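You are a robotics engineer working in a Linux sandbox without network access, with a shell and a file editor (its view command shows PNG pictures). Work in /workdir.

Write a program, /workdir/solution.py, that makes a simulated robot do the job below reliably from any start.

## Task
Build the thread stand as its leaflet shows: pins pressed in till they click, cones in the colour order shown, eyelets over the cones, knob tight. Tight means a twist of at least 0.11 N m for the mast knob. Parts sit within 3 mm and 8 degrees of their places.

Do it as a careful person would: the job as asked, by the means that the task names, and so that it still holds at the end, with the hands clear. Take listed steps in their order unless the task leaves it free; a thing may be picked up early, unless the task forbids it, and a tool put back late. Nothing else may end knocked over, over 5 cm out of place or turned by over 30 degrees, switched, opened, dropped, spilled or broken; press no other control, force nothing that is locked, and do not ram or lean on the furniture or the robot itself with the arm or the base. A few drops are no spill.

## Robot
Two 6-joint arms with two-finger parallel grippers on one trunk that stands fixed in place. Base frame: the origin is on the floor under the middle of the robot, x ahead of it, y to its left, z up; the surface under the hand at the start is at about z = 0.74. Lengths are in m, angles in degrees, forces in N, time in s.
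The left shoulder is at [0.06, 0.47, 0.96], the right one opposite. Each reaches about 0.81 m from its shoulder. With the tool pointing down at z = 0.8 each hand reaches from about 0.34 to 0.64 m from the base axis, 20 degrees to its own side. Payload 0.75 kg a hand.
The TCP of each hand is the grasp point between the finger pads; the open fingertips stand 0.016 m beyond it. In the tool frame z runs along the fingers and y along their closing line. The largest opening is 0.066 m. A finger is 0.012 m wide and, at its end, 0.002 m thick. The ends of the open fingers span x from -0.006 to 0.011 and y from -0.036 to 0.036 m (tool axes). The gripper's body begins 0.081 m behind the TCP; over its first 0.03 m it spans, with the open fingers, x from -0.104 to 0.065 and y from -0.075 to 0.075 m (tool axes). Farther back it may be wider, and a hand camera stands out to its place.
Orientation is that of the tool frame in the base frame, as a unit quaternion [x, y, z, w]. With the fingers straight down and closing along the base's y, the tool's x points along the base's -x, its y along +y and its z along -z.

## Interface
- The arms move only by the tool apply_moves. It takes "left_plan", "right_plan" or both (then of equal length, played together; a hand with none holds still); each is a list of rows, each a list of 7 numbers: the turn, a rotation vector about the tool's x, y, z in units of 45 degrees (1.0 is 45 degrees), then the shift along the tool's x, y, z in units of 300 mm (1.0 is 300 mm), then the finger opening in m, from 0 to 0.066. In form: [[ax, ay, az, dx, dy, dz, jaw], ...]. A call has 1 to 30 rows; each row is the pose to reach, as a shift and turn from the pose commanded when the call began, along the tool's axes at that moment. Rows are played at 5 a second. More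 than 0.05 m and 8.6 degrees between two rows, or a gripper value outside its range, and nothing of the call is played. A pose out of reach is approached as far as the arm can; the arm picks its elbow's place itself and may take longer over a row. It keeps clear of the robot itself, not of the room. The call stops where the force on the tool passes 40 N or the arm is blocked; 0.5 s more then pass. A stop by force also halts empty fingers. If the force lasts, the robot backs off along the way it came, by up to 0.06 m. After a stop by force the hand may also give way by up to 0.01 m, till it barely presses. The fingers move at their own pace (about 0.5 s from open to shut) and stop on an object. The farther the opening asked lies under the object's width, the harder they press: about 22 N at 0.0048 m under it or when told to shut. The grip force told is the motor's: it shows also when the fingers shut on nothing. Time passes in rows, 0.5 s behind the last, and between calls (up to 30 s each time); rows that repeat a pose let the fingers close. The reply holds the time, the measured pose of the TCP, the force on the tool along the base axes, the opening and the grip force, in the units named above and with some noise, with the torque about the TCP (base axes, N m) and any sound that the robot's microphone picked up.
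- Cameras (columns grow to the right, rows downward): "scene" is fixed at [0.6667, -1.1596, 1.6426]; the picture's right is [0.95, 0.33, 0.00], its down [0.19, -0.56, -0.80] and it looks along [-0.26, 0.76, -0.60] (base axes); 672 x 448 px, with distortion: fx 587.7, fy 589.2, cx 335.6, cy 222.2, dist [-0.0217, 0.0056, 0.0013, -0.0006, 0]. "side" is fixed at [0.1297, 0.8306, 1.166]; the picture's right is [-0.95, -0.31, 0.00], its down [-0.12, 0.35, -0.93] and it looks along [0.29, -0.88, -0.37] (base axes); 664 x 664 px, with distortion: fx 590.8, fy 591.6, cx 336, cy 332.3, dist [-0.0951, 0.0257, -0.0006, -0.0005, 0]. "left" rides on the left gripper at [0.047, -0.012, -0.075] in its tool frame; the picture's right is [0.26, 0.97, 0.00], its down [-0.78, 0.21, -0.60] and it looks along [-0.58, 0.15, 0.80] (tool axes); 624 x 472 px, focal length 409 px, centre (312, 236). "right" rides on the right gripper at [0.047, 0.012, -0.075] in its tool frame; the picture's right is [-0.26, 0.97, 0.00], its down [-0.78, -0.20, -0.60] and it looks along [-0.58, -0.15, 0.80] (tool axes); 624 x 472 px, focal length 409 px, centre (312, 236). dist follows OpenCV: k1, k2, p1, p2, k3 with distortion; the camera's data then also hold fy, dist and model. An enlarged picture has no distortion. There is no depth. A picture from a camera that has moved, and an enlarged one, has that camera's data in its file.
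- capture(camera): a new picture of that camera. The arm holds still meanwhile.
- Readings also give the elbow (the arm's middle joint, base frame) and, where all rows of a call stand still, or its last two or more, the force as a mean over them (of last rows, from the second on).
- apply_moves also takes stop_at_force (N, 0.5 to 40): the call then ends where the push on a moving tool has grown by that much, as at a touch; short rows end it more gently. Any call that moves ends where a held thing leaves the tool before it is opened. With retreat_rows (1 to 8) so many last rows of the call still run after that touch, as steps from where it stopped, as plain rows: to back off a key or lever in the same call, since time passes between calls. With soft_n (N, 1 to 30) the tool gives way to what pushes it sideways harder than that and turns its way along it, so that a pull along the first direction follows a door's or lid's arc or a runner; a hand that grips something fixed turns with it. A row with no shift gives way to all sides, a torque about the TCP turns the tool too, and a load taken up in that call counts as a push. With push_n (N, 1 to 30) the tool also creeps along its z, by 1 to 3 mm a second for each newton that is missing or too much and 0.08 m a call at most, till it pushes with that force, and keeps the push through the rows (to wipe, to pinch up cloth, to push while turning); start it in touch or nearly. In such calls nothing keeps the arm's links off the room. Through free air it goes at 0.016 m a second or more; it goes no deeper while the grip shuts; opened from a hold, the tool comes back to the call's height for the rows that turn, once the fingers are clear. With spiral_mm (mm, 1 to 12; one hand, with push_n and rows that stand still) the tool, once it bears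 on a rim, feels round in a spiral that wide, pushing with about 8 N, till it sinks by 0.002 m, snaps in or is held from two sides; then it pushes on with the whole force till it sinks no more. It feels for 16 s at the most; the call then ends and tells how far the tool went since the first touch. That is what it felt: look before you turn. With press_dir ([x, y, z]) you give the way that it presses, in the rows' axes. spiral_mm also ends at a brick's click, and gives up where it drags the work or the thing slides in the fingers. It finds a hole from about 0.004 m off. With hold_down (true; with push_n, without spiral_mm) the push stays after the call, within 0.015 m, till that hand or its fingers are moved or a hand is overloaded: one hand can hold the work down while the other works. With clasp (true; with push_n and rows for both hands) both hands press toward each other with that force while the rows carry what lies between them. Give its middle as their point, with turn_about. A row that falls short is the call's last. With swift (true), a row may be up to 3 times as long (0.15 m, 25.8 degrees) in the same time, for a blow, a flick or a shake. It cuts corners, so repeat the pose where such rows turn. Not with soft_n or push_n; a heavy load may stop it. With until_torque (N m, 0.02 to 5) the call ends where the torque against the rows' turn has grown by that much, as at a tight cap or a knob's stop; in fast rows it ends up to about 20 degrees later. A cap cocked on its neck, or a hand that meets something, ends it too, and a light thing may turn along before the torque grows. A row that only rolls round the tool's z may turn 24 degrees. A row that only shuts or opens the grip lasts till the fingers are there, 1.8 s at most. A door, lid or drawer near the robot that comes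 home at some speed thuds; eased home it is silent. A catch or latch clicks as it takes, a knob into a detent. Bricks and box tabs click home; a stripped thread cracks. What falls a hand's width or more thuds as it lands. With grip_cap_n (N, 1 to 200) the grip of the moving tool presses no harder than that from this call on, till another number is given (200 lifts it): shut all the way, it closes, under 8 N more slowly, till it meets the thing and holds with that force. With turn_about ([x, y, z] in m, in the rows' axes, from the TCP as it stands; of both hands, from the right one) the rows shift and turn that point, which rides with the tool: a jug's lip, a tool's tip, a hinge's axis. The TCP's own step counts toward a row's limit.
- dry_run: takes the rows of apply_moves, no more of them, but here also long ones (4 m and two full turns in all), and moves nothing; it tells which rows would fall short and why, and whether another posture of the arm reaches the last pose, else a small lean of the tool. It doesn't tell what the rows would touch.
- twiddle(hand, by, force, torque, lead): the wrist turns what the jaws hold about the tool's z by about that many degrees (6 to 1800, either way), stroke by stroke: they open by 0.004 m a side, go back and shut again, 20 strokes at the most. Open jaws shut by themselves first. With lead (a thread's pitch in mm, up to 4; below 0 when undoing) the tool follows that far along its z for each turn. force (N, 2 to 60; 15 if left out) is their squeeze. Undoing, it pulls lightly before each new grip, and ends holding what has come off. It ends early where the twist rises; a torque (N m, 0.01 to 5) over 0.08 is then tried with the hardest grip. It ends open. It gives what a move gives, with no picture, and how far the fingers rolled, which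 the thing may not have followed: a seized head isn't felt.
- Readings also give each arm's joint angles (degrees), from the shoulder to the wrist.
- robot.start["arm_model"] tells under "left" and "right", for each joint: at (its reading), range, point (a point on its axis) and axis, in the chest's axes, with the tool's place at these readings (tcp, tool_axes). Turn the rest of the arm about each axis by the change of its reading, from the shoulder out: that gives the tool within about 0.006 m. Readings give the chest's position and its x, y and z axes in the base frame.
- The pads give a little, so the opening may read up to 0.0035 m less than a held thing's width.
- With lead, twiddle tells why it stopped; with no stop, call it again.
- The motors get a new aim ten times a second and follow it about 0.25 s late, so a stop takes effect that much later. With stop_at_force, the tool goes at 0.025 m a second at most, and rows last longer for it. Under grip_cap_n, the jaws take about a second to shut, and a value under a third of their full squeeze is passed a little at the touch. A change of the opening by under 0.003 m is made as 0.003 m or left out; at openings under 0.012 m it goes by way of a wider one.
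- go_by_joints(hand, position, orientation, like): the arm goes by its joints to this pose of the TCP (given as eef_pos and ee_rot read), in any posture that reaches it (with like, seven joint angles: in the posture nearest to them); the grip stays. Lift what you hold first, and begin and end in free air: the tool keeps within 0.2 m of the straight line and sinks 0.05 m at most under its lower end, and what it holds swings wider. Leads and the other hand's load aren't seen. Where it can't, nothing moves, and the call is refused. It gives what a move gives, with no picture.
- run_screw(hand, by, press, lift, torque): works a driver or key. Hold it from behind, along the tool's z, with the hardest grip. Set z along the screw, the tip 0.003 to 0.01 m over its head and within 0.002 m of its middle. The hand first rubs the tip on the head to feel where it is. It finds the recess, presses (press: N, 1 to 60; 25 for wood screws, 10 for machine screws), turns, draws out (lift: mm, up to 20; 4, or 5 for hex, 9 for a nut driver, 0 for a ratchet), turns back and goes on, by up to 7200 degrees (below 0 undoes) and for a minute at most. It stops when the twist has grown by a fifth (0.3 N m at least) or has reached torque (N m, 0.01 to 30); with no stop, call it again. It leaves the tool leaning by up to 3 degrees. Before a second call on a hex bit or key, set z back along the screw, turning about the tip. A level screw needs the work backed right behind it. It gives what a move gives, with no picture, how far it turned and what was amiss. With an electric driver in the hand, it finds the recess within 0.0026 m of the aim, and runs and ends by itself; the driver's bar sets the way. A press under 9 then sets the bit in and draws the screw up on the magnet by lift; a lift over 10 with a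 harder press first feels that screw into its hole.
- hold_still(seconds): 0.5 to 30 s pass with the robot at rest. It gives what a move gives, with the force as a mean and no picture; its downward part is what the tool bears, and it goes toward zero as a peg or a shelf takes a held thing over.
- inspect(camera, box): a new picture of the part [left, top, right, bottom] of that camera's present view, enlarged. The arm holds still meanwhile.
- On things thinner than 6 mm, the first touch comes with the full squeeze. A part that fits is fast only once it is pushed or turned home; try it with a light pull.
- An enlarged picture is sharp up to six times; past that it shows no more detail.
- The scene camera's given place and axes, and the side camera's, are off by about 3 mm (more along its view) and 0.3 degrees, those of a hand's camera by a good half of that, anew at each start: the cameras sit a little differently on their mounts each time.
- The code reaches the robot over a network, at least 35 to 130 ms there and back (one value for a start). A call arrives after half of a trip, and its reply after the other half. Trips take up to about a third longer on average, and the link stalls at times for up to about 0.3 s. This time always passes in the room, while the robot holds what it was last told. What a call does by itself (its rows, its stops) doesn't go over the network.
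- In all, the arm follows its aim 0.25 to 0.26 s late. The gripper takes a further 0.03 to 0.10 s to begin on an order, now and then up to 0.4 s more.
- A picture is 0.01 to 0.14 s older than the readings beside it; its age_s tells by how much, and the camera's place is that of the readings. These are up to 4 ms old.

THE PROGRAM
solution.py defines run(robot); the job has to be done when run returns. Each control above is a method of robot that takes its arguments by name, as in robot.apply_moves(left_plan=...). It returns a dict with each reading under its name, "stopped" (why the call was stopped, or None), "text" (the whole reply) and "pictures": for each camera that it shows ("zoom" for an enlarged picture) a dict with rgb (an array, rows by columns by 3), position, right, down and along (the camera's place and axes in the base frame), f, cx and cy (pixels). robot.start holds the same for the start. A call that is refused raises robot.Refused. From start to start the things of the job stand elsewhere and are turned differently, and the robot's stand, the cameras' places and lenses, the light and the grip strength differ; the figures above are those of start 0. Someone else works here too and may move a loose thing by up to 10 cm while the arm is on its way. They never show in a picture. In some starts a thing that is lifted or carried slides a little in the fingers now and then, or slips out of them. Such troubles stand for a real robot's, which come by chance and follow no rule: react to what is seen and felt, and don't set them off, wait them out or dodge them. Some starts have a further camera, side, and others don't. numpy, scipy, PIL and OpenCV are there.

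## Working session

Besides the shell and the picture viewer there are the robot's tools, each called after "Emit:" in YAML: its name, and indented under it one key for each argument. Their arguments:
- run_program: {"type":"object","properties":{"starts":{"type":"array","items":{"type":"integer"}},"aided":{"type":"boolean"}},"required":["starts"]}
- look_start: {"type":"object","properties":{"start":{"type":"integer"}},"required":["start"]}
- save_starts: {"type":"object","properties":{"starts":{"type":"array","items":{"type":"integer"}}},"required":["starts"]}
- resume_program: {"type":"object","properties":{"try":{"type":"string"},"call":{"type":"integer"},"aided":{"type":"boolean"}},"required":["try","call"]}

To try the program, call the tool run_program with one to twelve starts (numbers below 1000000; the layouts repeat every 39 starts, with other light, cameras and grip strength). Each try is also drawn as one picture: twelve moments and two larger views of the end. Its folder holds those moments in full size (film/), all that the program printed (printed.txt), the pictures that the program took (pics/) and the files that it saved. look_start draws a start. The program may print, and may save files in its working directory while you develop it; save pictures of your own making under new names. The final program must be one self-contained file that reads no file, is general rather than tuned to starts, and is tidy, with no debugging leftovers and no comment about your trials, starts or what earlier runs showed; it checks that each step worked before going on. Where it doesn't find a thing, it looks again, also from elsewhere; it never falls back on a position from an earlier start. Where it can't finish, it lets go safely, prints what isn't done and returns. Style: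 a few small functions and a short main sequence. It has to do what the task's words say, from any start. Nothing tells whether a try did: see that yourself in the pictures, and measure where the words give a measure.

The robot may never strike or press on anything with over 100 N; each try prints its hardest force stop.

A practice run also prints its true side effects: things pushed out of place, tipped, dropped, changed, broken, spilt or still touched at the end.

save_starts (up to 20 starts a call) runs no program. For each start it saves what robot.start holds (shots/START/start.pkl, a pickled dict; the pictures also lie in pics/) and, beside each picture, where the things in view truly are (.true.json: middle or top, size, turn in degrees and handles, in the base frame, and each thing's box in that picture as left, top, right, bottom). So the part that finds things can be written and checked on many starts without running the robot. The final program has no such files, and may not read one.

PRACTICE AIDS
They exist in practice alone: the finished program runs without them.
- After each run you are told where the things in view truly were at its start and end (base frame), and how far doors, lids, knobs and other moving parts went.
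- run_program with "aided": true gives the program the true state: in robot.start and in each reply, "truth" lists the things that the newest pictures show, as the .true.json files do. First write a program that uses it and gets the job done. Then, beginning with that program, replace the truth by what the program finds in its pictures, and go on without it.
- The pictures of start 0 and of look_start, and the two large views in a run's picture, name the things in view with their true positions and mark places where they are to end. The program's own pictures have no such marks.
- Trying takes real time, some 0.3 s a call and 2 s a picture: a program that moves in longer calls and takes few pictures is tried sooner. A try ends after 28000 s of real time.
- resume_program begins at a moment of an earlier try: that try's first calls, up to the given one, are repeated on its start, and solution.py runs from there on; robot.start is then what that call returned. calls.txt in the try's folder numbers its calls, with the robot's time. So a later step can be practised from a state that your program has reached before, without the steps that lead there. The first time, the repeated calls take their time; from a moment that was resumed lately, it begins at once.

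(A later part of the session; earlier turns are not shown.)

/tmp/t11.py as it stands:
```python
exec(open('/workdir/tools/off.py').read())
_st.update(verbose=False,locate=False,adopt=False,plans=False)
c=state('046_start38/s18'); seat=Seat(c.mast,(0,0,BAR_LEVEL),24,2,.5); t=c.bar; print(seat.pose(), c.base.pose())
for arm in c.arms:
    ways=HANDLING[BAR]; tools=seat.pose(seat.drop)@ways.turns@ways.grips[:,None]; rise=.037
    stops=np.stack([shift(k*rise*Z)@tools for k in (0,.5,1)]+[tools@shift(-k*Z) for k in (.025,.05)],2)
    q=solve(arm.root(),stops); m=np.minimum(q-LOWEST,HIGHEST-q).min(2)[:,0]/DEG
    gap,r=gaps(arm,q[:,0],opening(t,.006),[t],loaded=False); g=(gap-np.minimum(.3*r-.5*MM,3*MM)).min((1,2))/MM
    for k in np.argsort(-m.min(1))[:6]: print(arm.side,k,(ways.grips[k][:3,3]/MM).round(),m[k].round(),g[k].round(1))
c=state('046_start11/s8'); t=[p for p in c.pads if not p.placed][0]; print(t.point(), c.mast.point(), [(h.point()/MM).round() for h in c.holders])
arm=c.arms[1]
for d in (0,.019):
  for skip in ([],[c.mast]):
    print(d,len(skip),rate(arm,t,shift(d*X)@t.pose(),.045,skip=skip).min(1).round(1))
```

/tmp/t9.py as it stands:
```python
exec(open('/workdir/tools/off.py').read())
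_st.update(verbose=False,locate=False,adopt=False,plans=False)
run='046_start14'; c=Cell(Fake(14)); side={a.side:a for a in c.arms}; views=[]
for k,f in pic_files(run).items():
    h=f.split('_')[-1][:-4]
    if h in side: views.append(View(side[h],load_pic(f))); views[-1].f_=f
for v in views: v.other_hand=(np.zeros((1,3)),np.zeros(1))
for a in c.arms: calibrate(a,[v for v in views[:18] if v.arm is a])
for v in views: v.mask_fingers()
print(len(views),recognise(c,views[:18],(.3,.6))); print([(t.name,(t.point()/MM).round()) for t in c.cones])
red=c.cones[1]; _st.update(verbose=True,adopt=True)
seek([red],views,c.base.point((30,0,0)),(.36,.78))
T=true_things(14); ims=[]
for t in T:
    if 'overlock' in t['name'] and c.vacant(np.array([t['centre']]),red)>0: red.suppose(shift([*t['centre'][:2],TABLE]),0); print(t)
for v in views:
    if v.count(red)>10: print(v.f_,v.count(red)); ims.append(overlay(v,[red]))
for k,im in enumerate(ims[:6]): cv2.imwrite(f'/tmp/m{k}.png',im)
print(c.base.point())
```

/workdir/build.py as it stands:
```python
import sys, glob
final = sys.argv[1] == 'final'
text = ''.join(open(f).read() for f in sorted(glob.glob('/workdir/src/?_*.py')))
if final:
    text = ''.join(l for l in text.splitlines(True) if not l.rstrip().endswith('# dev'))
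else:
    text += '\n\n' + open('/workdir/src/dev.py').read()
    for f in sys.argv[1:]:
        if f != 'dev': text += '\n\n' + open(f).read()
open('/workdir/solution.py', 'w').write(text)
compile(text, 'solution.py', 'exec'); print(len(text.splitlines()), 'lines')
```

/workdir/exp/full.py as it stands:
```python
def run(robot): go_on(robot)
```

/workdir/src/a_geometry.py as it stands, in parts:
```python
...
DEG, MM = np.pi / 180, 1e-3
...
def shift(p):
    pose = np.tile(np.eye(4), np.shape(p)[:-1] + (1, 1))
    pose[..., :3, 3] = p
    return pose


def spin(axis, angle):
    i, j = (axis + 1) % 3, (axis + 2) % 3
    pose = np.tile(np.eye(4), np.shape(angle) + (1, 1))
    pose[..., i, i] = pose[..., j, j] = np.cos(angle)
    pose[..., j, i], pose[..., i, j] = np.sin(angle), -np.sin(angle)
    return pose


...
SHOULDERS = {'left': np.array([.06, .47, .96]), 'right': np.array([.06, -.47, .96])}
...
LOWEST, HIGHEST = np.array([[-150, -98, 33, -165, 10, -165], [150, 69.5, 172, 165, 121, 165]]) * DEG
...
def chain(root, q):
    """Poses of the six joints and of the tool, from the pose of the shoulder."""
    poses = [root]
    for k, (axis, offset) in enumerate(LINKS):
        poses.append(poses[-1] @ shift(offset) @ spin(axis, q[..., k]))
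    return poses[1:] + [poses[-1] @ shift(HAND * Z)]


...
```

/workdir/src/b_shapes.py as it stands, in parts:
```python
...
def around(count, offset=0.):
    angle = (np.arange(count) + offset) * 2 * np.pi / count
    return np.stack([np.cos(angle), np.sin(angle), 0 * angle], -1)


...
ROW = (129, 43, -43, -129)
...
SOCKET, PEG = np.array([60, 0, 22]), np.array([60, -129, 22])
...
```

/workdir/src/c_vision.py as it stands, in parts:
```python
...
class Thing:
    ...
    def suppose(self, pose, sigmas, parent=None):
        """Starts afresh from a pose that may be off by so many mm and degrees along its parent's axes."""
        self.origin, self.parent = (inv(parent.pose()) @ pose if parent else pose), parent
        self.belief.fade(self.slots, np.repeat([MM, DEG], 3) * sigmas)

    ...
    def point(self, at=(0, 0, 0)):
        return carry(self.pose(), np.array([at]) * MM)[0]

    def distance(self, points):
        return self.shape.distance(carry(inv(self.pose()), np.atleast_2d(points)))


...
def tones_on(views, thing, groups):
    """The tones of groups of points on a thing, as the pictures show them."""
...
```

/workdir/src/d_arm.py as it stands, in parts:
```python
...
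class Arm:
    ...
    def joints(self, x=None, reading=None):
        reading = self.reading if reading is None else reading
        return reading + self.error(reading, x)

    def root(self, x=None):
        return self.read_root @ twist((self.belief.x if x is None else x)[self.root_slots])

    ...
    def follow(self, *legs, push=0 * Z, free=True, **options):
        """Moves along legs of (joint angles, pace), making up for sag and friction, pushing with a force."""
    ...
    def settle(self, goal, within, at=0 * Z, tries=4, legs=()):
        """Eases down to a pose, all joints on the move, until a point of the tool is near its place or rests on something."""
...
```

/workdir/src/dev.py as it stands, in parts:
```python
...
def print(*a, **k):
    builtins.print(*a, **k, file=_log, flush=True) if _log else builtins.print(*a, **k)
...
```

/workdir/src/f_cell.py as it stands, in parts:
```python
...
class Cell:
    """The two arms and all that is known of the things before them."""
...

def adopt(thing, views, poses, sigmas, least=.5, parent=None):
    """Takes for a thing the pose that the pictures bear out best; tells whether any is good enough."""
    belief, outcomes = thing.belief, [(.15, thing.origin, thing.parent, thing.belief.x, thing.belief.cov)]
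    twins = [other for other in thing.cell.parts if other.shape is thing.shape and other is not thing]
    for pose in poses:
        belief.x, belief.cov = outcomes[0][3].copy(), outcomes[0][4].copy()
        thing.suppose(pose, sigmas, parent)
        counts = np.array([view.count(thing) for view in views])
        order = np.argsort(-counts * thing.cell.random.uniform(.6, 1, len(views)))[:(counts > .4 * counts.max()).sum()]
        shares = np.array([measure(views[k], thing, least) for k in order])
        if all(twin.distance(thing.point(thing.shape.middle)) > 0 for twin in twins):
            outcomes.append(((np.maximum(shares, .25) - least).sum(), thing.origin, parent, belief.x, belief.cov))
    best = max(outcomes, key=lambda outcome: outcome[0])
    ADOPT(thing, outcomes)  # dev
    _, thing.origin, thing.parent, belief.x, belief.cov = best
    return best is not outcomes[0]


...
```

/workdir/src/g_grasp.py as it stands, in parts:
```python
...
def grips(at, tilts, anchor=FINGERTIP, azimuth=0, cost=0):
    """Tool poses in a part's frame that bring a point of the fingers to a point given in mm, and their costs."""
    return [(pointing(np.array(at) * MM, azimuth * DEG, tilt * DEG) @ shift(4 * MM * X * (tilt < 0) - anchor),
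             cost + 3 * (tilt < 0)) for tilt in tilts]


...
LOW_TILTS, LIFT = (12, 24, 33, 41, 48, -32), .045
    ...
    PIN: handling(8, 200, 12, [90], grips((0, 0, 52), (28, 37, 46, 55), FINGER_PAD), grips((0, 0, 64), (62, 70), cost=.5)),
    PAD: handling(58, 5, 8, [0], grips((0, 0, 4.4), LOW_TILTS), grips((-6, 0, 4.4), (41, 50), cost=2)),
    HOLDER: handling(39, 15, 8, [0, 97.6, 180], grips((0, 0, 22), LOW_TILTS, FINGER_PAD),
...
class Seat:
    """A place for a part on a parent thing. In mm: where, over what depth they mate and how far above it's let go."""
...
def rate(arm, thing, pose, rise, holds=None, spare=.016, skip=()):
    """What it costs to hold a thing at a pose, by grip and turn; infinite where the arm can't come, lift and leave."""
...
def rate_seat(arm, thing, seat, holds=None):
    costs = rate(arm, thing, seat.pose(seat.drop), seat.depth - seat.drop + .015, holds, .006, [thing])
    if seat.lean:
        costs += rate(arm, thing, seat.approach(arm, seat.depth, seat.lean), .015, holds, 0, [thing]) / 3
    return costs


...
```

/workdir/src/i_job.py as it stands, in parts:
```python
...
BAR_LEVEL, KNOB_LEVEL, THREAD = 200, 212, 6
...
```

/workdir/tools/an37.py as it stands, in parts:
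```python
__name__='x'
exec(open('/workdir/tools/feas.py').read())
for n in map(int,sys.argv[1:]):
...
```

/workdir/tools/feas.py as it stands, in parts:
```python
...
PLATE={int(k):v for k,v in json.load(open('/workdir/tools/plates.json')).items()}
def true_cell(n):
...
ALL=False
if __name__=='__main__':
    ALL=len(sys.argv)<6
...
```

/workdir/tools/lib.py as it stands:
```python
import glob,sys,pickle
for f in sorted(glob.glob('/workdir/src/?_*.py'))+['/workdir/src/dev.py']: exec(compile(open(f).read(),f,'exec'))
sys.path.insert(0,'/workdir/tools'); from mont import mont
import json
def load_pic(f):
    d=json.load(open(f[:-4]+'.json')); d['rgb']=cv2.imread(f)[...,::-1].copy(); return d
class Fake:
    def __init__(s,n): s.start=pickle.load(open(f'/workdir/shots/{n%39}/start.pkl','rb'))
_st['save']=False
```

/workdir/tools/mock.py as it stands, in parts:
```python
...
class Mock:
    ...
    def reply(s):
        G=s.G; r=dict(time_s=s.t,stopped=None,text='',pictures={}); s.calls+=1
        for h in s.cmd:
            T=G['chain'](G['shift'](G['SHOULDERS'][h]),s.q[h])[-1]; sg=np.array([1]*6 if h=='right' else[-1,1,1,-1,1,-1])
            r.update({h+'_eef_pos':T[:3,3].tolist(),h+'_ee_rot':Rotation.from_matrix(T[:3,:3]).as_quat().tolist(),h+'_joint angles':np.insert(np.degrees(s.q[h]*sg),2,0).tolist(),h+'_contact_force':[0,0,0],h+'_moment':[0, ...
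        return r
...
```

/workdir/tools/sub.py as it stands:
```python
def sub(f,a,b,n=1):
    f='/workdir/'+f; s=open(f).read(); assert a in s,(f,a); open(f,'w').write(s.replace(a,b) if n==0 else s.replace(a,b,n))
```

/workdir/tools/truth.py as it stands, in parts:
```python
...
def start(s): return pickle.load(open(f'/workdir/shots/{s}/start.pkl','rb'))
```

```bash
cd /workdir && cat > /tmp/e8.py <<'EOF'
exec(open('/workdir/tools/sub.py').read())
F='src/f_cell.py'
sub(F,'''def adopt(thing, views, poses, sigmas, least=.5, parent=None):''','''def is_itself(thing, views):
    """Whether a thing, as it is thought to lie, isn't mistaken for another of its form."""
    if thing in thing.cell.cones:
        core = (np.linspace(25, 85, 7)[:, None, None] * Z + around(4) * 8).reshape(1, -1, 3) * MM
        return norm((tones_on(views, thing, core)[0] - thing.shape.paint)[1:]) < .25
    twins = [other for other in thing.cell.parts if other.shape is thing.shape and other is not thing]
    return all(twin.distance(thing.point(thing.shape.middle)) > 0 for twin in twins)


def adopt(thing, views, poses, sigmas, least=.5, parent=None):''')
sub(F,'''    twins = [other for other in thing.cell.parts if other.shape is thing.shape and other is not thing]
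    for pose in poses:''','''    for pose in poses:''')
sub(F,"        if all(twin.distance(thing.point(thing.shape.middle)) > 0 for twin in twins):","        if is_itself(thing, views):")
G='src/g_grasp.py'
sub(G,"grips((0, 0, 4.4), LOW_TILTS), grips((-6, 0, 4.4), (41, 50), cost=2)),","grips((0, 0, 4.4), LOW_TILTS), grips((0, 0, 4.4), [54], cost=2)),")
EOF
python /tmp/e8.py && python build.py exp/common.py exp/full.py && python /tmp/t9.py 2>&1 | cut -c1-250 | head -20; python /tmp/t11.py
```

```text
1727 lines
53 []
[('pink cone', array([446., 485., 740.])), ('red cone', array([448., 628., 740.])), ('purple cone', array([625., 574., 740.])), ('cream cone', array([504., 366., 740.]))]
   sightings [[0.422, 0.443, 0.627, 0.708]]
   fit 427 l red cone share 0.91 n 168 w 1.4 d [ 4.4 -2.4  1.4] [ 0. -0.  0.] sd [0.15 0.1  0.97 0.06 0.06 0.03] 
   fit 428 l red cone share 0.83 n 161 w 2.2 d [-1.1  0.2  1.2] [0. 0. 0.] sd [0.46 0.09 0.78 0.05 0.06 0.03] 
   fit 429 l red cone share 0.83 n 158 w 0.6 d [-0.6  0.1  1.1] [0. 0. 0.] sd [0.48 0.12 0.85 0.05 0.07 0.03] 
   fit 430 l red cone share 0.81 n 157 w 0.8 d [ 0.2  0.  -0.6] [-0.  0. -0.] sd [0.65 0.09 0.89 0.05 0.06 0.03] 
   fit 431 l red cone share 0.80 n 156 w 0.3 d [-0.3  0.   0.6] [ 0.  0. -0.] sd [0.59 0.09 0.91 0.05 0.06 0.03] 
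   fit 432 l red cone share 0.83 n 157 w 0.3 d [-0. -0. -0.] [ 0.  0. -0.] sd [0.65 0.09 0.88 0.05 0.06 0.03] 
   fit 433 l red cone share 0.86 n 132 w 1.1 d [-1.   0.1  2.2] [0. 0. 0.] sd [0.4  0.08 0.85 0.04 0.06 0.03] 
   fit 434 r red cone share 0.84 n 112 w 0.7 d [-2.4 -2.9  1.8] [0. 0. 0.] sd [1.75 2.16 1.02 0.05 0.06 0.03] 
   fit 435 l red cone share 0.81 n 98 w 2.4 d [0.3 0.1 0.7] [ 0.  0. -0.] sd [0.1  0.1  1.21 0.05 0.05 0.03] 
   fit 436 r red cone share 0.86 n 125 w 0.9 d [-3.1 -3.8  2.2] [ 0. -0.  0.] sd [2.04 2.56 1.1  0.05 0.06 0.03] 
   adopt red cone [(3.37, [448, 628])]
{'name': 'overlock cone', 'centre': [0.455, 0.625, 0.795], 'size': [0.057, 0.057, 0.11], 'yaw': 13.0, 'tilt': 0, 'foot_top_z': [0.74, 0.85], 'box': [183, 437, 222, 511]}
/workdir/runs/046_start14/pics/018_left.png 167
/workdir/runs/046_start14/pics/020_left.png 139
/workdir/runs/046_start14/pics/022_left.png 155
/workdir/runs/046_start14/pics/027_right.png 128
/workdir/runs/046_start14/pics/062_left.png 120
[[ 0.999  0.035 -0.002  0.603]
 [-0.035  0.999 -0.     0.07 ]
 [ 0.002  0.001  1.     0.944]
 [ 0.     0.     0.     1.   ]] [[ 0.999  0.047 -0.     0.544]
 [-0.047  0.999 -0.     0.073]
 [ 0.     0.     1.     0.74 ]
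 [ 0.     0.     0.     1.   ]]
left 58 [-0. 73. 19.] [132.  10. -16. 118.  33.  88.] 47.0
left 0 [ 0.  2. 20.] [110.   7. -22. 154.   4.  41.] 40.2
left 2 [-0. -4. 20.] [105.   4. -22. 135.  -5.  45.] 47.0
left 1 [-0. -1. 21.] [107.   5. -22. 143.  -1.  43.] 46.4
left 4 [-0. -7. 19.] [102.   1. -22. 120. -10.  50.] 47.0
left 5 [ 0.  9. 17.] [122.   6. -22. 136.  26.  44.] 9.3
right 0 [ 0.  2. 20.] [107.   6. -22. 156.  21. 121.] 37.6
right 1 [-0. -1. 21.] [110.   6. -22. 147.  29. 119.] 45.4
right 2 [-0. -4. 20.] [112.   5. -22. 140.  35. 117.] 44.8
right 3 [-0. -6. 20.] [113.   4. -22. 133.  40. 114.] 47.0
right 4 [-0. -7. 19.] [115.   3. -22. 126.  45. 110.] 44.1
right 5 [ 0.  9. 17.] [ 99.   2. -22. 141.  -7. 116.] 47.0
[ 0.771 -0.335  0.74 ] [ 0.579 -0.375  0.744] [array([391.,  35., 741.]), array([ 333., -404.,  740.]), array([ 501., -188.,  740.]), array([ 467., -417.,  740.])]
0 0 [inf inf inf inf inf inf 1.8]
0 1 [inf inf inf inf 1.6 inf 1.8]
0.019 0 [inf inf inf inf inf inf inf]
0.019 1 [inf inf inf inf inf inf inf]
```

```bash
cd /workdir && cat tools/plates.json | tr -d ' \n' | cut -c1-900; echo; cat > /tmp/t15.py <<'EOF'
import sys; sys.argv=sys.argv[:1]
exec(open('/workdir/tools/feas.py').read().replace("if __name__=='__main__':","if 0:"))
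ys=(0,24,66,88,104); tilts=(41,48,54,58,62)
G=np.array([g for y in ys for t in tilts for s in (1,-1) for g,_ in grips((0,y*s,4.6),[t],azimuth=-90*s)])
for n in sorted(PLATE,key=lambda n:-PLATE[n][0])[:7]:
    c=true_cell(n); b=c.base.pose()
    c.bar.suppose(c.base.pose()@shift([-.14,0,0]),0)
    for t in c.loose:
        if t is not c.bar: t.suppose(shift(-Z),0)
    pickable=np.isfinite(np.min([rate(a,c.bar,c.bar.pose(),.045,G).min(1) for a in c.arms],0)).reshape(len(ys),len(tilts),2).any(-1)
    print(n,PLATE[n],'pickable',pickable.astype(int).tolist())
    for dx,turn in [(0,0),(.01,0),(.02,0),(.03,0),(.01,3),(.01,-3)]:
        c.base.suppose(b@shift(dx*X)@spin(2,turn*DEG),0); c.mast.suppose(c.base.pose()@shift((SOCKET-18*Z)*MM),0,c.base)
        for k,y in zip(c.cones,ROW): k.suppose(c.base.pose()@shift([0,y*MM,.03]),0)
        seat=Seat(c.mast,(0,0,BAR_LEVEL),24,2,.5)
        ok=np.isfinite(np.min([rate_seat(a,c.bar,seat,G).min(1) for a in c.arms],0)).reshape(len(ys),len(tilts),2).any(-1)
        print('   ',dx,turn,' '.join(f"y{y}:"+','.join(str(t) for t,o in zip(tilts,r) if o) for y,r in zip(ys,ok)))
EOF
python /tmp/t15.py
```

```text
{"0":[0.392,-0.064],"1":[0.492,0.035],"2":[0.442,-0.064],"3":[0.492,-0.015],"4":[0.492,0.085],"5":[0.492,-0.015],"6":[0.442,0.035],"7":[0.392,0.035],"8":[0.492,-0.015],"9":[0.492,-0.015],"10":[0.492,-0.015],"11":[0.492,0.035],"12":[0.492,0.035],"13":[0.492,-0.015],"14":[0.442,0.135],"15":[0.442,0.035],"16":[0.442,-0.064],"17":[0.442,0.085],"18":[0.492,-0.015],"19":[0.442,0.035],"20":[0.492,-0.015],"21":[0.442,0.035],"22":[0.492,-0.015],"23":[0.492,0.085],"24":[0.442,-0.015],"25":[0.442,0.035],"26":[0.442,0.085],"27":[0.492,-0.015],"28":[0.542,0.085],"29":[0.492,0.035],"30":[0.442,0.035],"31":[0.442,0.035],"32":[0.492,-0.015],"33":[0.492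,0.035],"34":[0.442,0.135],"35":[0.492,0.085],"36":[0.442,0.035],"37":[0.492,0.085],"38":[0.542,0.085]}

28 [0.542, 0.085] pickable [[1, 1, 0, 0, 0], [1, 1, 0, 0, 0], [1, 1, 1, 0, 0], [1, 1, 1, 0, 0], [1, 1, 1, 0, 0]]
    0 0 y0:62 y24:58,62 y66:48,54,58,62 y88:48,54,58,62 y104:41,48,54,58,62
    0.01 0 y0: y24: y66:54,58,62 y88:54,58,62 y104:48,54,58,62
    0.02 0 y0: y24: y66:62 y88:58,62 y104:58,62
    0.03 0 y0: y24: y66: y88: y104:
    0.01 3 y0:62 y24:58,62 y66:48,54,58,62 y88:48,54,58,62 y104:41,48,54,58,62
    0.01 -3 y0: y24: y66: y88:62 y104:62
38 [0.542, 0.085] pickable [[1, 1, 0, 0, 0], [1, 1, 0, 0, 0], [1, 1, 1, 0, 0], [1, 1, 1, 0, 0], [1, 1, 1, 0, 0]]
    0 0 y0:62 y24:58,62 y66:48,54,58,62 y88:48,54,58,62 y104:41,48,54,58,62
    0.01 0 y0: y24: y66:54,58,62 y88:54,58,62 y104:48,54,58,62
    0.02 0 y0: y24: y66:62 y88:58,62 y104:58,62
    0.03 0 y0: y24: y66: y88: y104:
    0.01 3 y0:62 y24:58,62 y66:48,54,58,62 y88:48,54,58,62 y104:41,48,54,58,62
    0.01 -3 y0: y24: y66: y88:62 y104:62
1 [0.492, 0.035] pickable [[1, 1, 0, 0, 0], [1, 1, 0, 0, 0], [1, 1, 1, 0, 0], [1, 1, 1, 0, 0], [1, 1, 1, 0, 0]]
    0 0 y0:48,54,58,62 y24:48,54,58,62 y66:41,48,54,58,62 y88:41,48,54,58,62 y104:41,48,54,58,62
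    0.01 0 y0:54,58,62 y24:48,54,58,62 y66:41,48,54,58,62 y88:41,48,54,58,62 y104:41,48,54,58,62
    0.02 0 y0:58,62 y24:54,58,62 y66:48,54,58,62 y88:41,48,54,58,62 y104:41,48,54,58,62
    0.03 0 y0:62 y24:58,62 y66:48,54,58,62 y88:48,54,58,62 y104:41,48,54,58,62
    0.01 3 y0:48,54,58,62 y24:48,54,58,62 y66:41,48,54,58,62 y88:41,48,54,58,62 y104:41,48,54,58,62
    0.01 -3 y0:58,62 y24:54,58,62 y66:48,54,58,62 y88:41,48,54,58,62 y104:41,48,54,58,62
3 [0.492, -0.015] pickable [[1, 1, 0, 0, 0], [1, 1, 0, 0, 0], [1, 1, 1, 0, 0], [1, 1, 1, 0, 0], [1, 1, 1, 0, 0]]
    0 0 y0:54,58,62 y24:48,54,58,62 y66:41,48,54,58,62 y88:41,48,54,58,62 y104:41,48,54,58,62
    0.01 0 y0:58,62 y24:54,58,62 y66:48,54,58,62 y88:41,48,54,58,62 y104:41,48,54,58,62
    0.02 0 y0:62 y24:58,62 y66:48,54,58,62 y88:48,54,58,62 y104:41,48,54,58,62
    0.03 0 y0: y24:62 y66:54,58,62 y88:48,54,58,62 y104:48,54,58,62
    0.01 3 y0:62 y24:54,58,62 y66:48,54,58,62 y88:41,48,54,58,62 y104:41,48,54,58,62
    0.01 -3 y0:54,58,62 y24:48,54,58,62 y66:41,48,54,58,62 y88:41,48,54,58,62 y104:41,48,54,58,62
4 [0.492, 0.085] pickable [[1, 1, 0, 0, 0], [1, 1, 0, 0, 0], [1, 1, 1, 0, 0], [1, 1, 1, 0, 0], [1, 1, 1, 0, 0]]
    0 0 y0:41,48,54,58,62 y24:41,48,54,58,62 y66:41,48,54,58,62 y88:41,48,54,58,62 y104:41,48,54,58,62
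    0.01 0 y0:41,48,54,58,62 y24:41,48,54,58,62 y66:41,48,54,58,62 y88:41,48,54,58,62 y104:41,48,54,58,62
    0.02 0 y0:48,54,58,62 y24:41,48,54,58,62 y66:41,48,54,58,62 y88:41,48,54,58,62 y104:41,48,54,58,62
    0.03 0 y0:54,58,62 y24:48,54,58,62 y66:41,48,54,58,62 y88:41,48,54,58,62 y104:41,48,54,58,62
    0.01 3 y0:41,48,54,58,62 y24:41,48,54,58,62 y66:41,48,54,58,62 y88:41,48,54,58,62 y104:41,48,54,58,62
    0.01 -3 y0:48,54,58,62 y24:41,48,54,58,62 y66:41,48,54,58,62 y88:41,48,54,58,62 y104:41,48,54,58,62
5 [0.492, -0.015] pickable [[1, 1, 0, 0, 0], [1, 1, 0, 0, 0], [1, 1, 1, 0, 0], [1, 1, 1, 0, 0], [1, 1, 1, 0, 0]]
    0 0 y0:54,58,62 y24:48,54,58,62 y66:41,48,54,58,62 y88:41,48,54,58,62 y104:41,48,54,58,62
    0.01 0 y0:58,62 y24:54,58,62 y66:48,54,58,62 y88:41,48,54,58,62 y104:41,48,54,58,62
    0.02 0 y0:62 y24:58,62 y66:48,54,58,62 y88:48,54,58,62 y104:41,48,54,58,62
    0.03 0 y0: y24:62 y66:54,58,62 y88:48,54,58,62 y104:48,54,58,62
    0.01 3 y0:62 y24:54,58,62 y66:48,54,58,62 y88:41,48,54,58,62 y104:41,48,54,58,62
    0.01 -3 y0:54,58,62 y24:48,54,58,62 y66:41,48,54,58,62 y88:41,48,54,58,62 y104:41,48,54,58,62
8 [0.492, -0.015] pickable [[1, 1, 0, 0, 0], [1, 1, 0, 0, 0], [1, 1, 1, 0, 0], [1, 1, 1, 0, 0], [1, 1, 1, 0, 0]]
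    0 0 y0:54,58,62 y24:48,54,58,62 y66:41,48,54,58,62 y88:41,48,54,58,62 y104:41,48,54,58,62
    0.01 0 y0:58,62 y24:54,58,62 y66:48,54,58,62 y88:41,48,54,58,62 y104:41,48,54,58,62
    0.02 0 y0:62 y24:58,62 y66:48,54,58,62 y88:48,54,58,62 y104:41,48,54,58,62
    0.03 0 y0: y24:62 y66:54,58,62 y88:48,54,58,62 y104:48,54,58,62
    0.01 3 y0:62 y24:54,58,62 y66:48,54,58,62 y88:41,48,54,58,62 y104:41,48,54,58,62
    0.01 -3 y0:54,58,62 y24:48,54,58,62 y66:41,48,54,58,62 y88:41,48,54,58,62 y104:41,48,54,58,62
```

```bash
cd /workdir && python -c "
import pickle
s=pickle.load(open('shots/38/start.pkl','rb'))
for j in s['arm_model']['right']['joints'] if 'joints' in s['arm_model']['right'] else s['arm_model']['right']: print(j)
"; grep -rn "33" notes* 2>/dev/null | head; grep -h "locate base" runs/046_start38/log.txt | sed -E 's/.*own//' | awk 'NR%12==1' | cut -c1-60 | tr -s ' ' | tr '\n' ';'; grep -E "^(STEP|Trying)" runs/046_start38/log.txt | head -40 | cut -c1-80 | tr '\n' ';'
```

```text
at
range
point
axis
slides
tcp
tool_axes
 [ 31.4 -15.1 -0.1 0. -0. 14.4]; [ 31.8 -16.4 -0.1 0. -0. 14.3]; [ 31.5 -15.2 -0.1 0. -0. 14.4]; [ 31.7 -14.7 -0.2 0. -0. 14.6]; [ 31.4 -15.3 -0.2 0. -0. 14.3]; [ 27.2 -21.9 -0.3 0. -0. 12.8]; [ 26.9 -21.7 -0.2 0. -0. 12.7]; [ 26.3 -22. -0.2 0. -0. 12.8]; [ 26.9 -21.9 -0.2 0. -0. 12.7]; [ 26.7 -21.9 -0.1 0. -0. 12.7]; [ 26.1 -24.5 -0.1 0. -0. 12.8]; [ 25.6 -22.1 -0.2 0. -0. 12.9]; [ 26.7 -22.2 -0.2 0. -0. 12.7]; [ 26.7 -21.5 -0.2 0. -0. 12.8]; [ 26.9 -22.4 -0.2 0. -0. 12.8]; [ 27.1 -22.2 -0.2 0. -0. 12.8]; [ 26.7 -22.2 -0.2 0. -0. 12.7];STEP 1 pin cpu 42 wall 247;STEP 2 pin cpu 60 wall 446;STEP 3 pin cpu 68 wall 546;STEP 4 pin cpu 80 wall 679;STEP 5 felt pad cpu 95 wall 821;STEP 6 felt pad cpu 102 wall 889;STEP 7 felt pad cpu 114 wall 975;STEP 8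 felt pad cpu 133 wall 1094;STEP 9 cone holder cpu 143 wall 1183;STEP 10 cone holder cpu 152 wall 1251;STEP 11 cone holder cpu 162 wall 1321;STEP 12 cone holder cpu 184 wall 1443;STEP 13 bobbin cpu 193 wall 1513;STEP 14 mast cpu 228 wall 1643;STEP 15 red cone cpu 244 wall 1847;STEP 16 cream cone cpu 253 wall 1910;STEP 17 pink cone cpu 278 wall 2006;STEP 18 purple cone cpu 288 wall 2099;Trying again: no free way for the left arm.;STEP 19 guide bar cpu 325 wall 2293;Trying FAILED STEP the guide bar is not in its place;STEP 20 knob cpu 369 wall 2623;STEP tighten cpu 397 wall 2750;STEP end cpu 416 wall 5163;
```

```bash
cd /workdir && python -c "
import pickle
s=pickle.load(open('shots/38/start.pkl','rb'))
print(s['arm_model']['right']['range'],s['arm_model']['right']['at'])
"; grep -nE "^STEP|locate base|lower|settle|press|PLAN|Trying" runs/046_start38/log.txt | awk '/STEP 3/{on=1} /STEP 5/{on=0} on' | sed -E 's/ M \[[^]]*\]//; s/ +/ /g' | cut -c1-150 | head -70
```

```text
[[-175.0, 175.0], [-104.0, 70.0], [0.0, 0.0], [2.0, 178.0], [-175.0, 175.0], [-105.0, 126.0], [-175.0, 175.0]] [50.31, 7.3, 0.0, 79.69, -0.01, 94.12, 50.02]
445:STEP 3 pin cpu 68 wall 546
446:PLAN pin at [ 586. -282. 744.] right cost 1.3 tilt 37 off 0 goal [ 0. -43. 4.]
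465:298.1 r settle p [ 581.7 -286. 808.4] err [-1.2 -4.4 -5. ] [-0.5 0.3 -0.8] F [ 1.5 -0.1 3. ] gap 0.0238 0.0 
466:299.9 r settle p [ 582.2 -282. 813.8] err [-0.7 -0.4 0.4] [0.2 0.1 0.1] F [0.7 0.2 2.3] gap 0.0238 0.0 
467:301.2 r lower 2.0 p [ 584.2 -280.6 802.9] err [1.3 0.9 2. ] [-0.1 0.1 0.5] F [-4.6 -2.9 2.3] gap 0.0238 0.0 
468:302.2 r lower -0.7 p [ 582.2 -282.2 800.2] err [-0.7 -0.7 -0.7] [-0. 0. 0.2] F [ 1. -0.7 1.7] gap 0.0238 0.0 
483: locate base [0.78 0.82 0.65 0.9 ] own [ 31.6 -15.4 -0.1 0. -0. 14.5]
498:319.6 r settle p [546.4 32.8 816.7] err [-0.8 -0.9 -4.2] [-0.1 0.1 0.2] F [-2.5 -4.4 0.2] gap 0.0065 28.6 
499:321.6 r settle p [545.8 35.6 823.9] err [-1.5 1.9 2.9] [ 0.2 -0.2 -0. ] F [-3.7 -3.3 1. ] gap 0.0065 29.2 
500:323.7 r settle p [546. 33. 817.4] err [-1.3 -0.7 -3.6] [-0.2 0.2 0.1] F [-5.6 -4.8 1.3] gap 0.0065 28.8 
501:325.9 r settle p [547.6 34.7 820.9] err [ 0.3 1. -0.1] [ 0.1 -0.1 -0.1] F [-4.1 -4.8 1.7] gap 0.0065 28.6 
502:329.9 r lower 8.0 p [550.1 36.1 817.9] err [3.9 3.4 8. ] [ 0.7 -0.8 0.2] F [-7.8 -7.5 1.6] gap 0.0065 28.9 
503:331.3 r lower 7.8 p [549.7 36.4 817.8] err [3.5 3.7 7.8] [ 1.1 -0.7 0.1] F [ 7.8 8.6 -0.6] gap 0.0065 29.0 
504:332.5 r lower 7.7 p [548.3 34.6 817.6] err [2.1 2. 7.7] [ 0.7 -0.6 -0. ] F [5.8 5.7 2. ] gap 0.0065 28.9 
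514: locate base [0.76 0.67 0.66 0.93] own [ 31.3 -15.6 -0.1 0. -0. 14.5]
538: locate base [0.76 0.78 0.66 0.86] own [ 31.5 -15.6 -0.1 0. -0. 14.5]
549:339.1 r settle p [549.2 33.6 822.5] err [ 1. -0.9 2. ] [ 0.2 -0.2 0.2] F [ 0.4 -0.7 1.3] gap 0.0065 29.3 
550:343.5 r lower 7.6 p [549.6 35.7 817.1] err [2.4 2.3 7.6] [ 0.6 -0.5 -0.1] F [ -8.1 -10.8 3.8] gap 0.0065 29.2 
551:344.8 r lower 7.5 p [549.9 36.3 817. ] err [2.6 2.9 7.5] [ 0.7 -0.9 0. ] F [3.8 3.4 7.7] gap 0.0065 28.7 
552:346.0 r lower 0.7 p [547.9 34.2 810.2] err [0.7 0.8 0.7] [ 0.2 -0. 0. ] F [0.4 1.8 3.7] gap 0.0065 29.3 
562: locate base [0.78 0.75 0.66 0.6 ] own [ 31.6 -15.8 -0.1 0. -0. 14.5]
577:348.9 r lower 4.8 p [548.1 34.2 809.8] err [0.7 0.7 4.8] [-0.3 0.2 0.1] F [ 5.5 4.3 -0.9] gap 0.0065 28.9 
578:350.1 r lower 4.5 p [548.6 34.3 809.4] err [1.3 0.8 4.5] [ 0.1 0.3 -0.1] F [5.8 4.7 0.6] gap 0.0065 29.2 
579:351.1 r lower 4.5 p [548.6 34.4 809.5] err [1.3 1. 4.5] [-0.1 0. 0.1] F [6.5 5.5 1.4] gap 0.0065 28.8 
589: locate base [0.74 0.63 0.73 0.82] own [ 31.7 -15.7 -0.1 0. -0. 14.5]
600:356.1 r settle p [549.7 34.2 817.8] err [2. 0.8 3.5] [ 0.1 -0.4 -0.2] F [0.2 0.1 3.6] gap 0.0065 28.6 
601:358.1 r settle p [547.2 33.1 812.4] err [-0.4 -0.3 -2. ] [0.3 0.2 0. ] F [-2.9 -3.3 3.6] gap 0.0068 28.7 
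602:359.1 r lower 4.0 p [547.8 34.3 810.8] err [0.1 0.9 4. ] [ 0.1 -0.1 -0. ] F [ -8.5 -10.2 3.8] gap 0.0068 28.8 
603:360.1 r lower 2.9 p [548.2 34.2 809.7] err [0.6 0.8 2.9] [ 0.3 -0. -0.1] F [-0.8 0.5 4.2] gap 0.0068 28.8 
604:361.0 r lower -0.2 p [547.8 33.9 806.6] err [ 0.1 0.6 -0.2] [ 0.1 -0.2 0. ] F [2.7 2.9 3.3] gap 0.0068 29.1 
614: locate base [0.74 0.59 0.77 0. ] own [ 31.3 -15.3 -0.1 0. -0. 14.5]
623: locate base [0.74 0.6 0.83 0. ] own [ 31.2 -15.2 -0.1 0. -0. 14.5]
632: locate base [0.72 0.58 0.82 0. ] own [ 31.2 -14.8 -0.1 0. -0. 14.4]
643:364.4 r press 8 p [547.8 34.5 803.8] err [0.1 0.5 4.5] [ 0.1 -0.2 0.1] F [-4.3 -4.1 9.5] gap 0.0068 29.4 
644:365.5 r press 12 p [548. 34.2 801.1] err [0.3 0.3 1.8] [ 0.2 -0. -0.3] F [-5.5 -5.3 10.4] gap 0.0068 29.2 
645:366.3 r press 16 p [548.1 34.2 799.7] err [0.5 0.3 0.4] [0. 0.2 0.1] F [-3.1 -1.7 12.9] gap 0.0068 28.7 {'heard': 'snap'}
655: locate base [0.74 0.88 0. 0.75] own [ 31.2 -15.2 -0.1 0. -0. 14.5]
671:STEP 4 pin cpu 80 wall 679
672:PLAN pin at [ 590. -182. 744.] right cost 0.6 tilt 28 off 0 goal [ 0. -129. 4.]
684:387.3 r settle p [ 588.6 -183.1 815.8] err [-1.4 -0.5 2.4] [-0.1 -0.4 -0.3] F [0. 0.2 1.9] gap 0.0238 0.0 
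685:388.7 r lower 3.8 p [ 592.1 -182.2 804.8] err [2. 0.4 3.8] [0. 0. 0.4] F [-5.7 -2.8 2. ] gap 0.0238 0.0 
686:389.7 r lower 3.2 p [ 592.4 -182.3 804.1] err [2.4 0.3 3.2] [ 0.1 -0.2 0.2] F [ 3.7 1.7 -0.8] gap 0.0238 0.1 
687:390.8 r lower 1.1 p [ 590.8 -182.8 802.1] err [ 0.8 -0.2 1.1] [0.2 0.1 0. ] F [ 4. 2.4 -0.6] gap 0.0238 0.0 
702: locate base [0.8 0.62 0.75 0.87] own [ 31.9 -14.8 -0.1 0. -0. 14.6]
722:407.9 r settle p [548.2 -51.6 824. ] err [ 0.5 -0.9 -0.6] [0.1 0. 0. ] F [-1.6 -0.4 2. ] gap 0.0065 28.9 
723:411.1 r lower 2.0 p [547.7 -51.2 815.5] err [1.2 0.5 2. ] [ 0.1 -0.2 -0.1] F [-6.7 -7.5 1.3] gap 0.0065 29.0 
733: locate base [0.78 0.68 0.73 0. ] own [ 31.7 -14.7 -0.2 0. -0. 14.6]
742: locate base [0.77 0.67 0.72 0. ] own [ 31.7 -14.7 -0.2 0. -0. 14.6]
751: locate base [0.76 0.68 0.73 0. ] own [ 31.7 -14.7 -0.2 0. -0. 14.6]
784: locate base [0.79 0.7 0.74 0.65] own [ 31.4 -14.9 -0.2 0. -0. 14.6]
808:419.1 r settle p [548.9 -49.9 825.7] err [ 0.4 -0. 2.9] [ 0.3 -0.2 0.1] F [0.9 0.6 1.5] gap 0.0065 29.0 
809:422.7 r lower 7.5 p [549.8 -49.1 819.2] err [2.4 1.8 7.5] [ 0.4 -0.5 -0.2] F [-8. -6.9 5.3] gap 0.0068 29.5 
810:423.7 r lower 6.9 p [549.7 -49.2 818.6] err [2.3 1.7 6.9] [ 0.3 -0.5 0.1] F [1.5 1.4 9.7] gap 0.0068 29.3 
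811:424.8 r lower 6.7 p [550.2 -48.9 818.5] err [2.7 1.9 6.7] [ 0.6 -0.6 -0.4] F [ 1.4 1.6 10.8] gap 0.0068 28.9 
821: locate base [0.78 0.71 0.69 0.54] own [ 31.4 -14.6 -0.3 0. -0. 14.6]
850: locate base [0.77 0.59 0.75 0.77] own [ 31.6 -14.8 -0.2 0. -0. 14.6]
874:432.0 r settle p [548.2 -48.8 825. ] err [0.4 1.2 2.2] [ 0.6 -0.1 -0.3] F [ 1.9 -0.4 1.6] gap 0.0068 28.8 
875:433.8 r settle p [549. -49. 821.8] err [ 1.2 0.9 -1. ] [-0.4 0.1 -0.2] F [1.6 1.2 0.9] gap 0.0068 29.1 
876:437.5 r lower 6.7 p [548.6 -49.7 818.5] err [1.9 1.2 6.7] [ 0.3 -0.5 0.1] F [-8.6 -6.6 5.2] gap 0.0068 29.0 
877:438.5 r lower 1.6 p [547.8 -50.3 813.4] err [1.1 0.6 1.6] [ 0.4 -0. -0.2] F [ 0.4 -1.4 4. ] gap 0.0068 28.9 
887: locate base [0.8 0.73 0.69 0. ] own [ 31.5 -15. -0.3 0. -0. 14.6]
896: locate base [0.82 0.73 0.69 0. ] own [ 31.5 -15.1 -0.3 0. -0. 14.6]
905: locate base [0.78 0.73 0.69 0. ] own [ 31.5 -15. -0.2 0. -0. 14.5]
929:443.0 r lower 3.7 p [546.9 -52.3 812.6] err [ 0.2 -0.3 3.7] [ 0. -0.1 0.4] F [ 5.5 5. -1.4] gap 0.0068 28.9 
930:444.0 r lower 2.4 p [547.3 -52. 811.3] err [ 0.6 -0. 2.4] [ 0. -0.3 0.3] F [-6.6 -6.1 3.9] gap 0.0068 29.1 
931:444.8 r lower 1.2 p [547.2 -51.9 810.1] err [0.4 0.1 1.2] [-0.1 -0.1 0.2] F [-3.2 -3.7 4.3] gap 0.0068 29.1 
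932:446.1 r press 8 p [547.3 -52.5 805.4] err [ 0.6 -0.5 3.5] [ 0.1 -0.2 0.1] F [-1.1 -1.7 10.4] gap 0.0068 28.8 
933:447.1 r press 12 p [547.6 -52.1 802.7] err [ 0.8 -0.1 0.8] [-0.1 -0.1 0.2] F [-4.7 -6.1 9.4] gap 0.0068 29.5 
934:447.9 r press 16 p [547. -52.6 802.5] err [ 0.3 -0.6 0.6] [-0.1 -0.1 0.2] F [8. 6.9 4. ] gap 0.0068 29.6 {'heard': 'snap'}
944: locate base [0.83 0.73 0. 0.5 ] own [ 31. -15.4 -0.3 0. -0. 14.4]
```

```bash
cd /workdir && grep -nE "^STEP|locate base|lower|settle|press|PLAN|Trying|where" runs/046_start38/log.txt | sed -E 's/ M \[[^]]*\]//; s/ +/ /g' | awk '/locate base/{l=$0; sub(/.*own \[ */,"",l); split(l,a," "); if (a[2]<-19 && !done) {done=1; for(i=NR-22;i<NR;i++) print b[i]; n=6}} {b[NR]=$0} n>0{print; n--}' | cut -c1-160
```

```text
1080:504.0 l lower 10.8 p [548.9 122.3 835.8] err [ 0.2 0.2 10.8] [0.1 0.1 0. ] F [ 1.3 -1.4 1.8] gap 0.051 2.8 
1081:505.2 l lower 1.3 p [548.1 122.4 826.3] err [-0.6 0.3 1.3] [-0.1 -0.1 0. ] F [ 2.5 -1. 1.9] gap 0.051 3.0 
1091: locate base [0.83 0.83 0.8 0.76] own [ 31.5 -15.7 -0.2 0. -0. 14.2]
1117: where felt pad [-0.2 0.2 -0. ] lean [-0.1 0. ] yaw 0.3 sd [0.16 0.13 0.16] own [-0.2 0.2 -0. -0. -0.1 0.3]
1119:STEP 6 felt pad cpu 102 wall 889
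1120:PLAN felt pad at [ 364. -210. 740.] right cost 0.9 tilt 41 off 0 goal [ 0. 0. 18.]
1133:527.5 r settle p [ 365.3 -204. 772.8] err [3.9 0.7 1.8] [ 0.5 -0.4 -0.2] F [-1.9 -4.1 1.9] gap 0.066 0.0 
1134:529.1 r settle p [ 360.7 -205.4 771. ] err [-0.7 -0.6 0.1] [-0.5 -0. 0. ] F [-2.2 -4.4 2.2] gap 0.066 0.0 
1135:530.3 r lower 1.0 p [ 360. -205. 759.5] err [-1.4 -0.3 1. ] [-0.3 0.1 -0.2] F [-2.2 -3.3 2.1] gap 0.066 0.1 
1147: locate base [0.69 0.82 0.59 0.9 ] own [ 31.4 -15.9 -0.3 0. -0. 14.2]
1173: where felt pad [ 3.7 1.9 99.3] lean [3.8 6.1] yaw 54.3 sd [0.14 0.18 0.17] own [-2.6 0.1 3. 1.4 7.2 0.9]
1174:549.6 r settle p [539.8 24.9 879.8] err [-1.1 0.1 -0.4] [ 0.2 -0. 0.1] F [ 0.1 -0.4 1.4] gap 0.0493 2.4 
1184: locate base [0.72 0.84 0.61 0.84] own [ 31. -15.4 -0.3 0. -0. 14.3]
1228: where felt pad [-2. 0. 98.2] lean [ 0.4 -0.3] yaw 55.1 sd [0.15 0.18 0.17] own [-1. 0.7 4.3 1.8 7.3 2. ]
1229:554.6 r settle p [542.1 25.7 870. ] err [ 0.4 0.7 -0.3] [-0.1 -0.1 -0. ] F [0.6 0.6 1.1] gap 0.0493 2.9 
1230:555.8 r lower 1.1 p [541.2 24.3 860.3] err [-0.4 -0.8 1.1] [ 0. -0. -0.2] F [0. 0.6 2.3] gap 0.0493 2.8 
1240: locate base [0.69 0.81 0.65 0.89] own [ 31. -15.4 -0.3 0. -0. 14.3]
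1266: where felt pad [-0.5 -0.3 79.1] lean [ 0.1 -0. ] yaw 54.9 sd [0.13 0.16 0.16] own [-2. 0.6 3.5 2.4 7.4 2.8]
1267:560.2 r lower 22.7 p [540.9 24.3 848.7] err [-0.3 -0.6 22.7] [-0.2 0.1 -0.3] F [-6.1 -4.6 2.6] gap 0.0486 3.4 
1268:561.8 r lower 12.0 p [542.2 25.7 838. ] err [ 1. 0.8 12. ] [ 0.2 -0.1 -0. ] F [0.3 0.4 1.5] gap 0.0486 3.1 
1269:563.2 r lower 0.8 p [540.9 24.2 826.8] err [-0.3 -0.7 0.8] [ 0.1 -0. -0. ] F [1.5 0.2 3.6] gap 0.0486 3.4 
1279: locate base [0. 0. 0. 0.] own [ 30.8 -15.3 -0.3 0. -0. 14.3]
1288: locate base [0.68 0.82 0.56 0.96] own [ 25.7 -22. -0.3 0. -0. 12.8]
1318: where felt pad [ 0.3 0.5 -0. ] lean [-0.4 0.6] yaw 0.1 sd [0.17 0.25 0.17] own [ 0.3 0.5 -0. -0.6 -0.4 0.1]
1320:STEP 7 felt pad cpu 114 wall 975
1321:PLAN felt pad at [ 478. -167. 740.] right cost 3.5 tilt 12 off 0 relay [-180. -80. 0.]
1327: locate base [0.83 0.8 ] own [ 25.7 -21.9 -0.3 0. -0. 13. ]
1344:592.0 r settle p [ 481.3 -169. 772.1] err [ 1.9 -2.1 0.4] [ 0.2 -0.3 -0.6] F [0.2 0.1 2.2] gap 0.0646 0.2 
```

```bash
cd /workdir && cat > exp/elbow.py <<'EOF'
def run(robot):
    c=Cell(robot); c.rest.suppose(shift(-Z),0); arm=c.arms[1]; LOWEST[2]=12*DEG
    for e in (45,36,33,30,27,24,21,18):
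        q=np.array([10,50+(45-e)/2,e,0,50,0])*DEG
        arm.follow((np.linspace(arm.joints(),q,8)[1:],.6))
        goal=chain(arm.root(),q)[-1]
        try: arm.settle(goal,(1*MM,2*MM))
        except Trouble as t: print(t)
        print(e,(arm.reading/DEG).round(1),(arm.aim/DEG).round(1),arm.reply['text'][-200:].replace('\n',' '))
EOF
python build.py exp/common.py exp/elbow.py
```

```text
1735 lines
```

Emit:
run_program:
  starts: [0]
  aided: true

```text
start 0: the program ran to its end; ended at 53 s after 37 calls; force stops 31, the hardest at 68 N; side effects: none; picture: runs/047_start0/film.png
truly, at the start (base frame, m): felt pad middle [0.307, -0.322, 0.744], turned 17.0 degrees; cone holder middle [0.382, -0.517, 0.759], turned -79.0 degrees; overlock cone middle [0.473, 0.192, 0.795], turned 179.0 degrees; felt pad middle [0.616, -0.39, 0.744], turned -58.0 degrees; cone holder middle [0.39, -0.372, 0.759], turned 148.0 degrees; overlock cone middle [0.349, 0.36, 0.795], turned -179.0 degrees; felt pad middle [0.29, -0.522, 0.744], turned 129.0 degrees; cone holder middle [0.199, -0.508, 0.759], turned -165.0 degrees; overlock cone middle [0.459, 0.321, 0.795], turned 19.0 degrees; felt pad middle [0.214, -0.357, 0.744], turned 101.0 degrees; cone holder middle [0.299, -0.236, 0.759], turned 6.0 degrees; overlock cone middle [0.553, 0.283, 0.795], turned -136.0 degrees; mast middle [0.485, -0.49, 0.856], turned -90.0 degrees; guide bar middle [0.227, 0.245, 0.746], turned -91.0 degrees; wound bobbin middle [0.265, -0.055, 0.745], turned -123.0 degrees; spool pin middle [0.485, -0.29, 0.795], turned -90.0 degrees
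truly, at the end (base frame, m): felt pad middle [0.307, -0.322, 0.744], turned 17.0 degrees; cone holder middle [0.382, -0.517, 0.759], turned -79.0 degrees; overlock cone middle [0.473, 0.192, 0.795], turned 179.0 degrees; felt pad middle [0.616, -0.39, 0.744], turned -58.0 degrees; cone holder middle [0.39, -0.372, 0.759], turned 148.0 degrees; overlock cone middle [0.349, 0.36, 0.795], turned -179.0 degrees; felt pad middle [0.29, -0.522, 0.744], turned 129.0 degrees; cone holder middle [0.199, -0.508, 0.759], turned -165.0 degrees; overlock cone middle [0.459, 0.321, 0.795], turned 19.0 degrees; felt pad middle [0.214, -0.357, 0.744], turned 101.0 degrees; cone holder middle [0.299, -0.236, 0.759], turned 6.0 degrees; overlock cone middle [0.553, 0.283, 0.795], turned -136.0 degrees; mast middle [0.485, -0.49, 0.856], turned -90.0 degrees; guide bar middle [0.227, 0.245, 0.746], turned -91.0 degrees; wound bobbin middle [0.265, -0.055, 0.745], turned -123.0 degrees; spool pin middle [0.485, -0.29, 0.795], turned -90.0 degrees
```

```bash
cd /workdir && head -4 runs/047_start0/log.txt | cut -c1-220; cat > /tmp/t16.py <<'EOF'
exec(open('/workdir/tools/lib.py').read())
for e in (45,33,18):
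    q=np.array([10,32+(45-e)/2,e,0,50,0])*DEG; print(chain(shift(SHOULDERS['right']),q)[-1][:3,3])
EOF
python /tmp/t16.py
```

```text
6.7 r settle p [ 730.9 -351.9  916. ] err [-0.3 -0.2 -1.5] [-0.1 -0.3 -0.2] F [-3.7 -1.   1.9] M [0.1, -0.06, 0.05] gap 0.0659 0.0  
45 [10.1 49.7 46.  -0.3 49.1  0.3] [10.3 49.  45.8 -0.2 48.6  0.6] elbow: [0.3229, -0.4231, 1.1091] right joints allow a turn about the tool's z of: [170.0, -170.0] chest position: [-0.0, 0.0001, 0.9599] chest axes: [[1.
8.2 r STOPPED p [ 745.3 -348.2  924.7]  F [-4.1  0.3  4.3] M [-0.16, -0.12, -0.33] gap 0.0659 0.1 stopped in row 4 (right hand): the force on the tool passed its limit at 40 N (the readings are from after the stop); the 
9.5 r STOPPED p [ 745.5 -348.1  925. ]  F [-7.5  0.   1.7] M [-0.07, -0.13, -0.26] gap 0.0659 0.0 stopped in row 4 (right hand): the force on the tool passed its limit at 40 N (the readings are from after the stop); the 
[ 0.711 -0.355  1.13 ]
[ 0.736 -0.351  1.155]
[ 0.757 -0.347  1.182]
```

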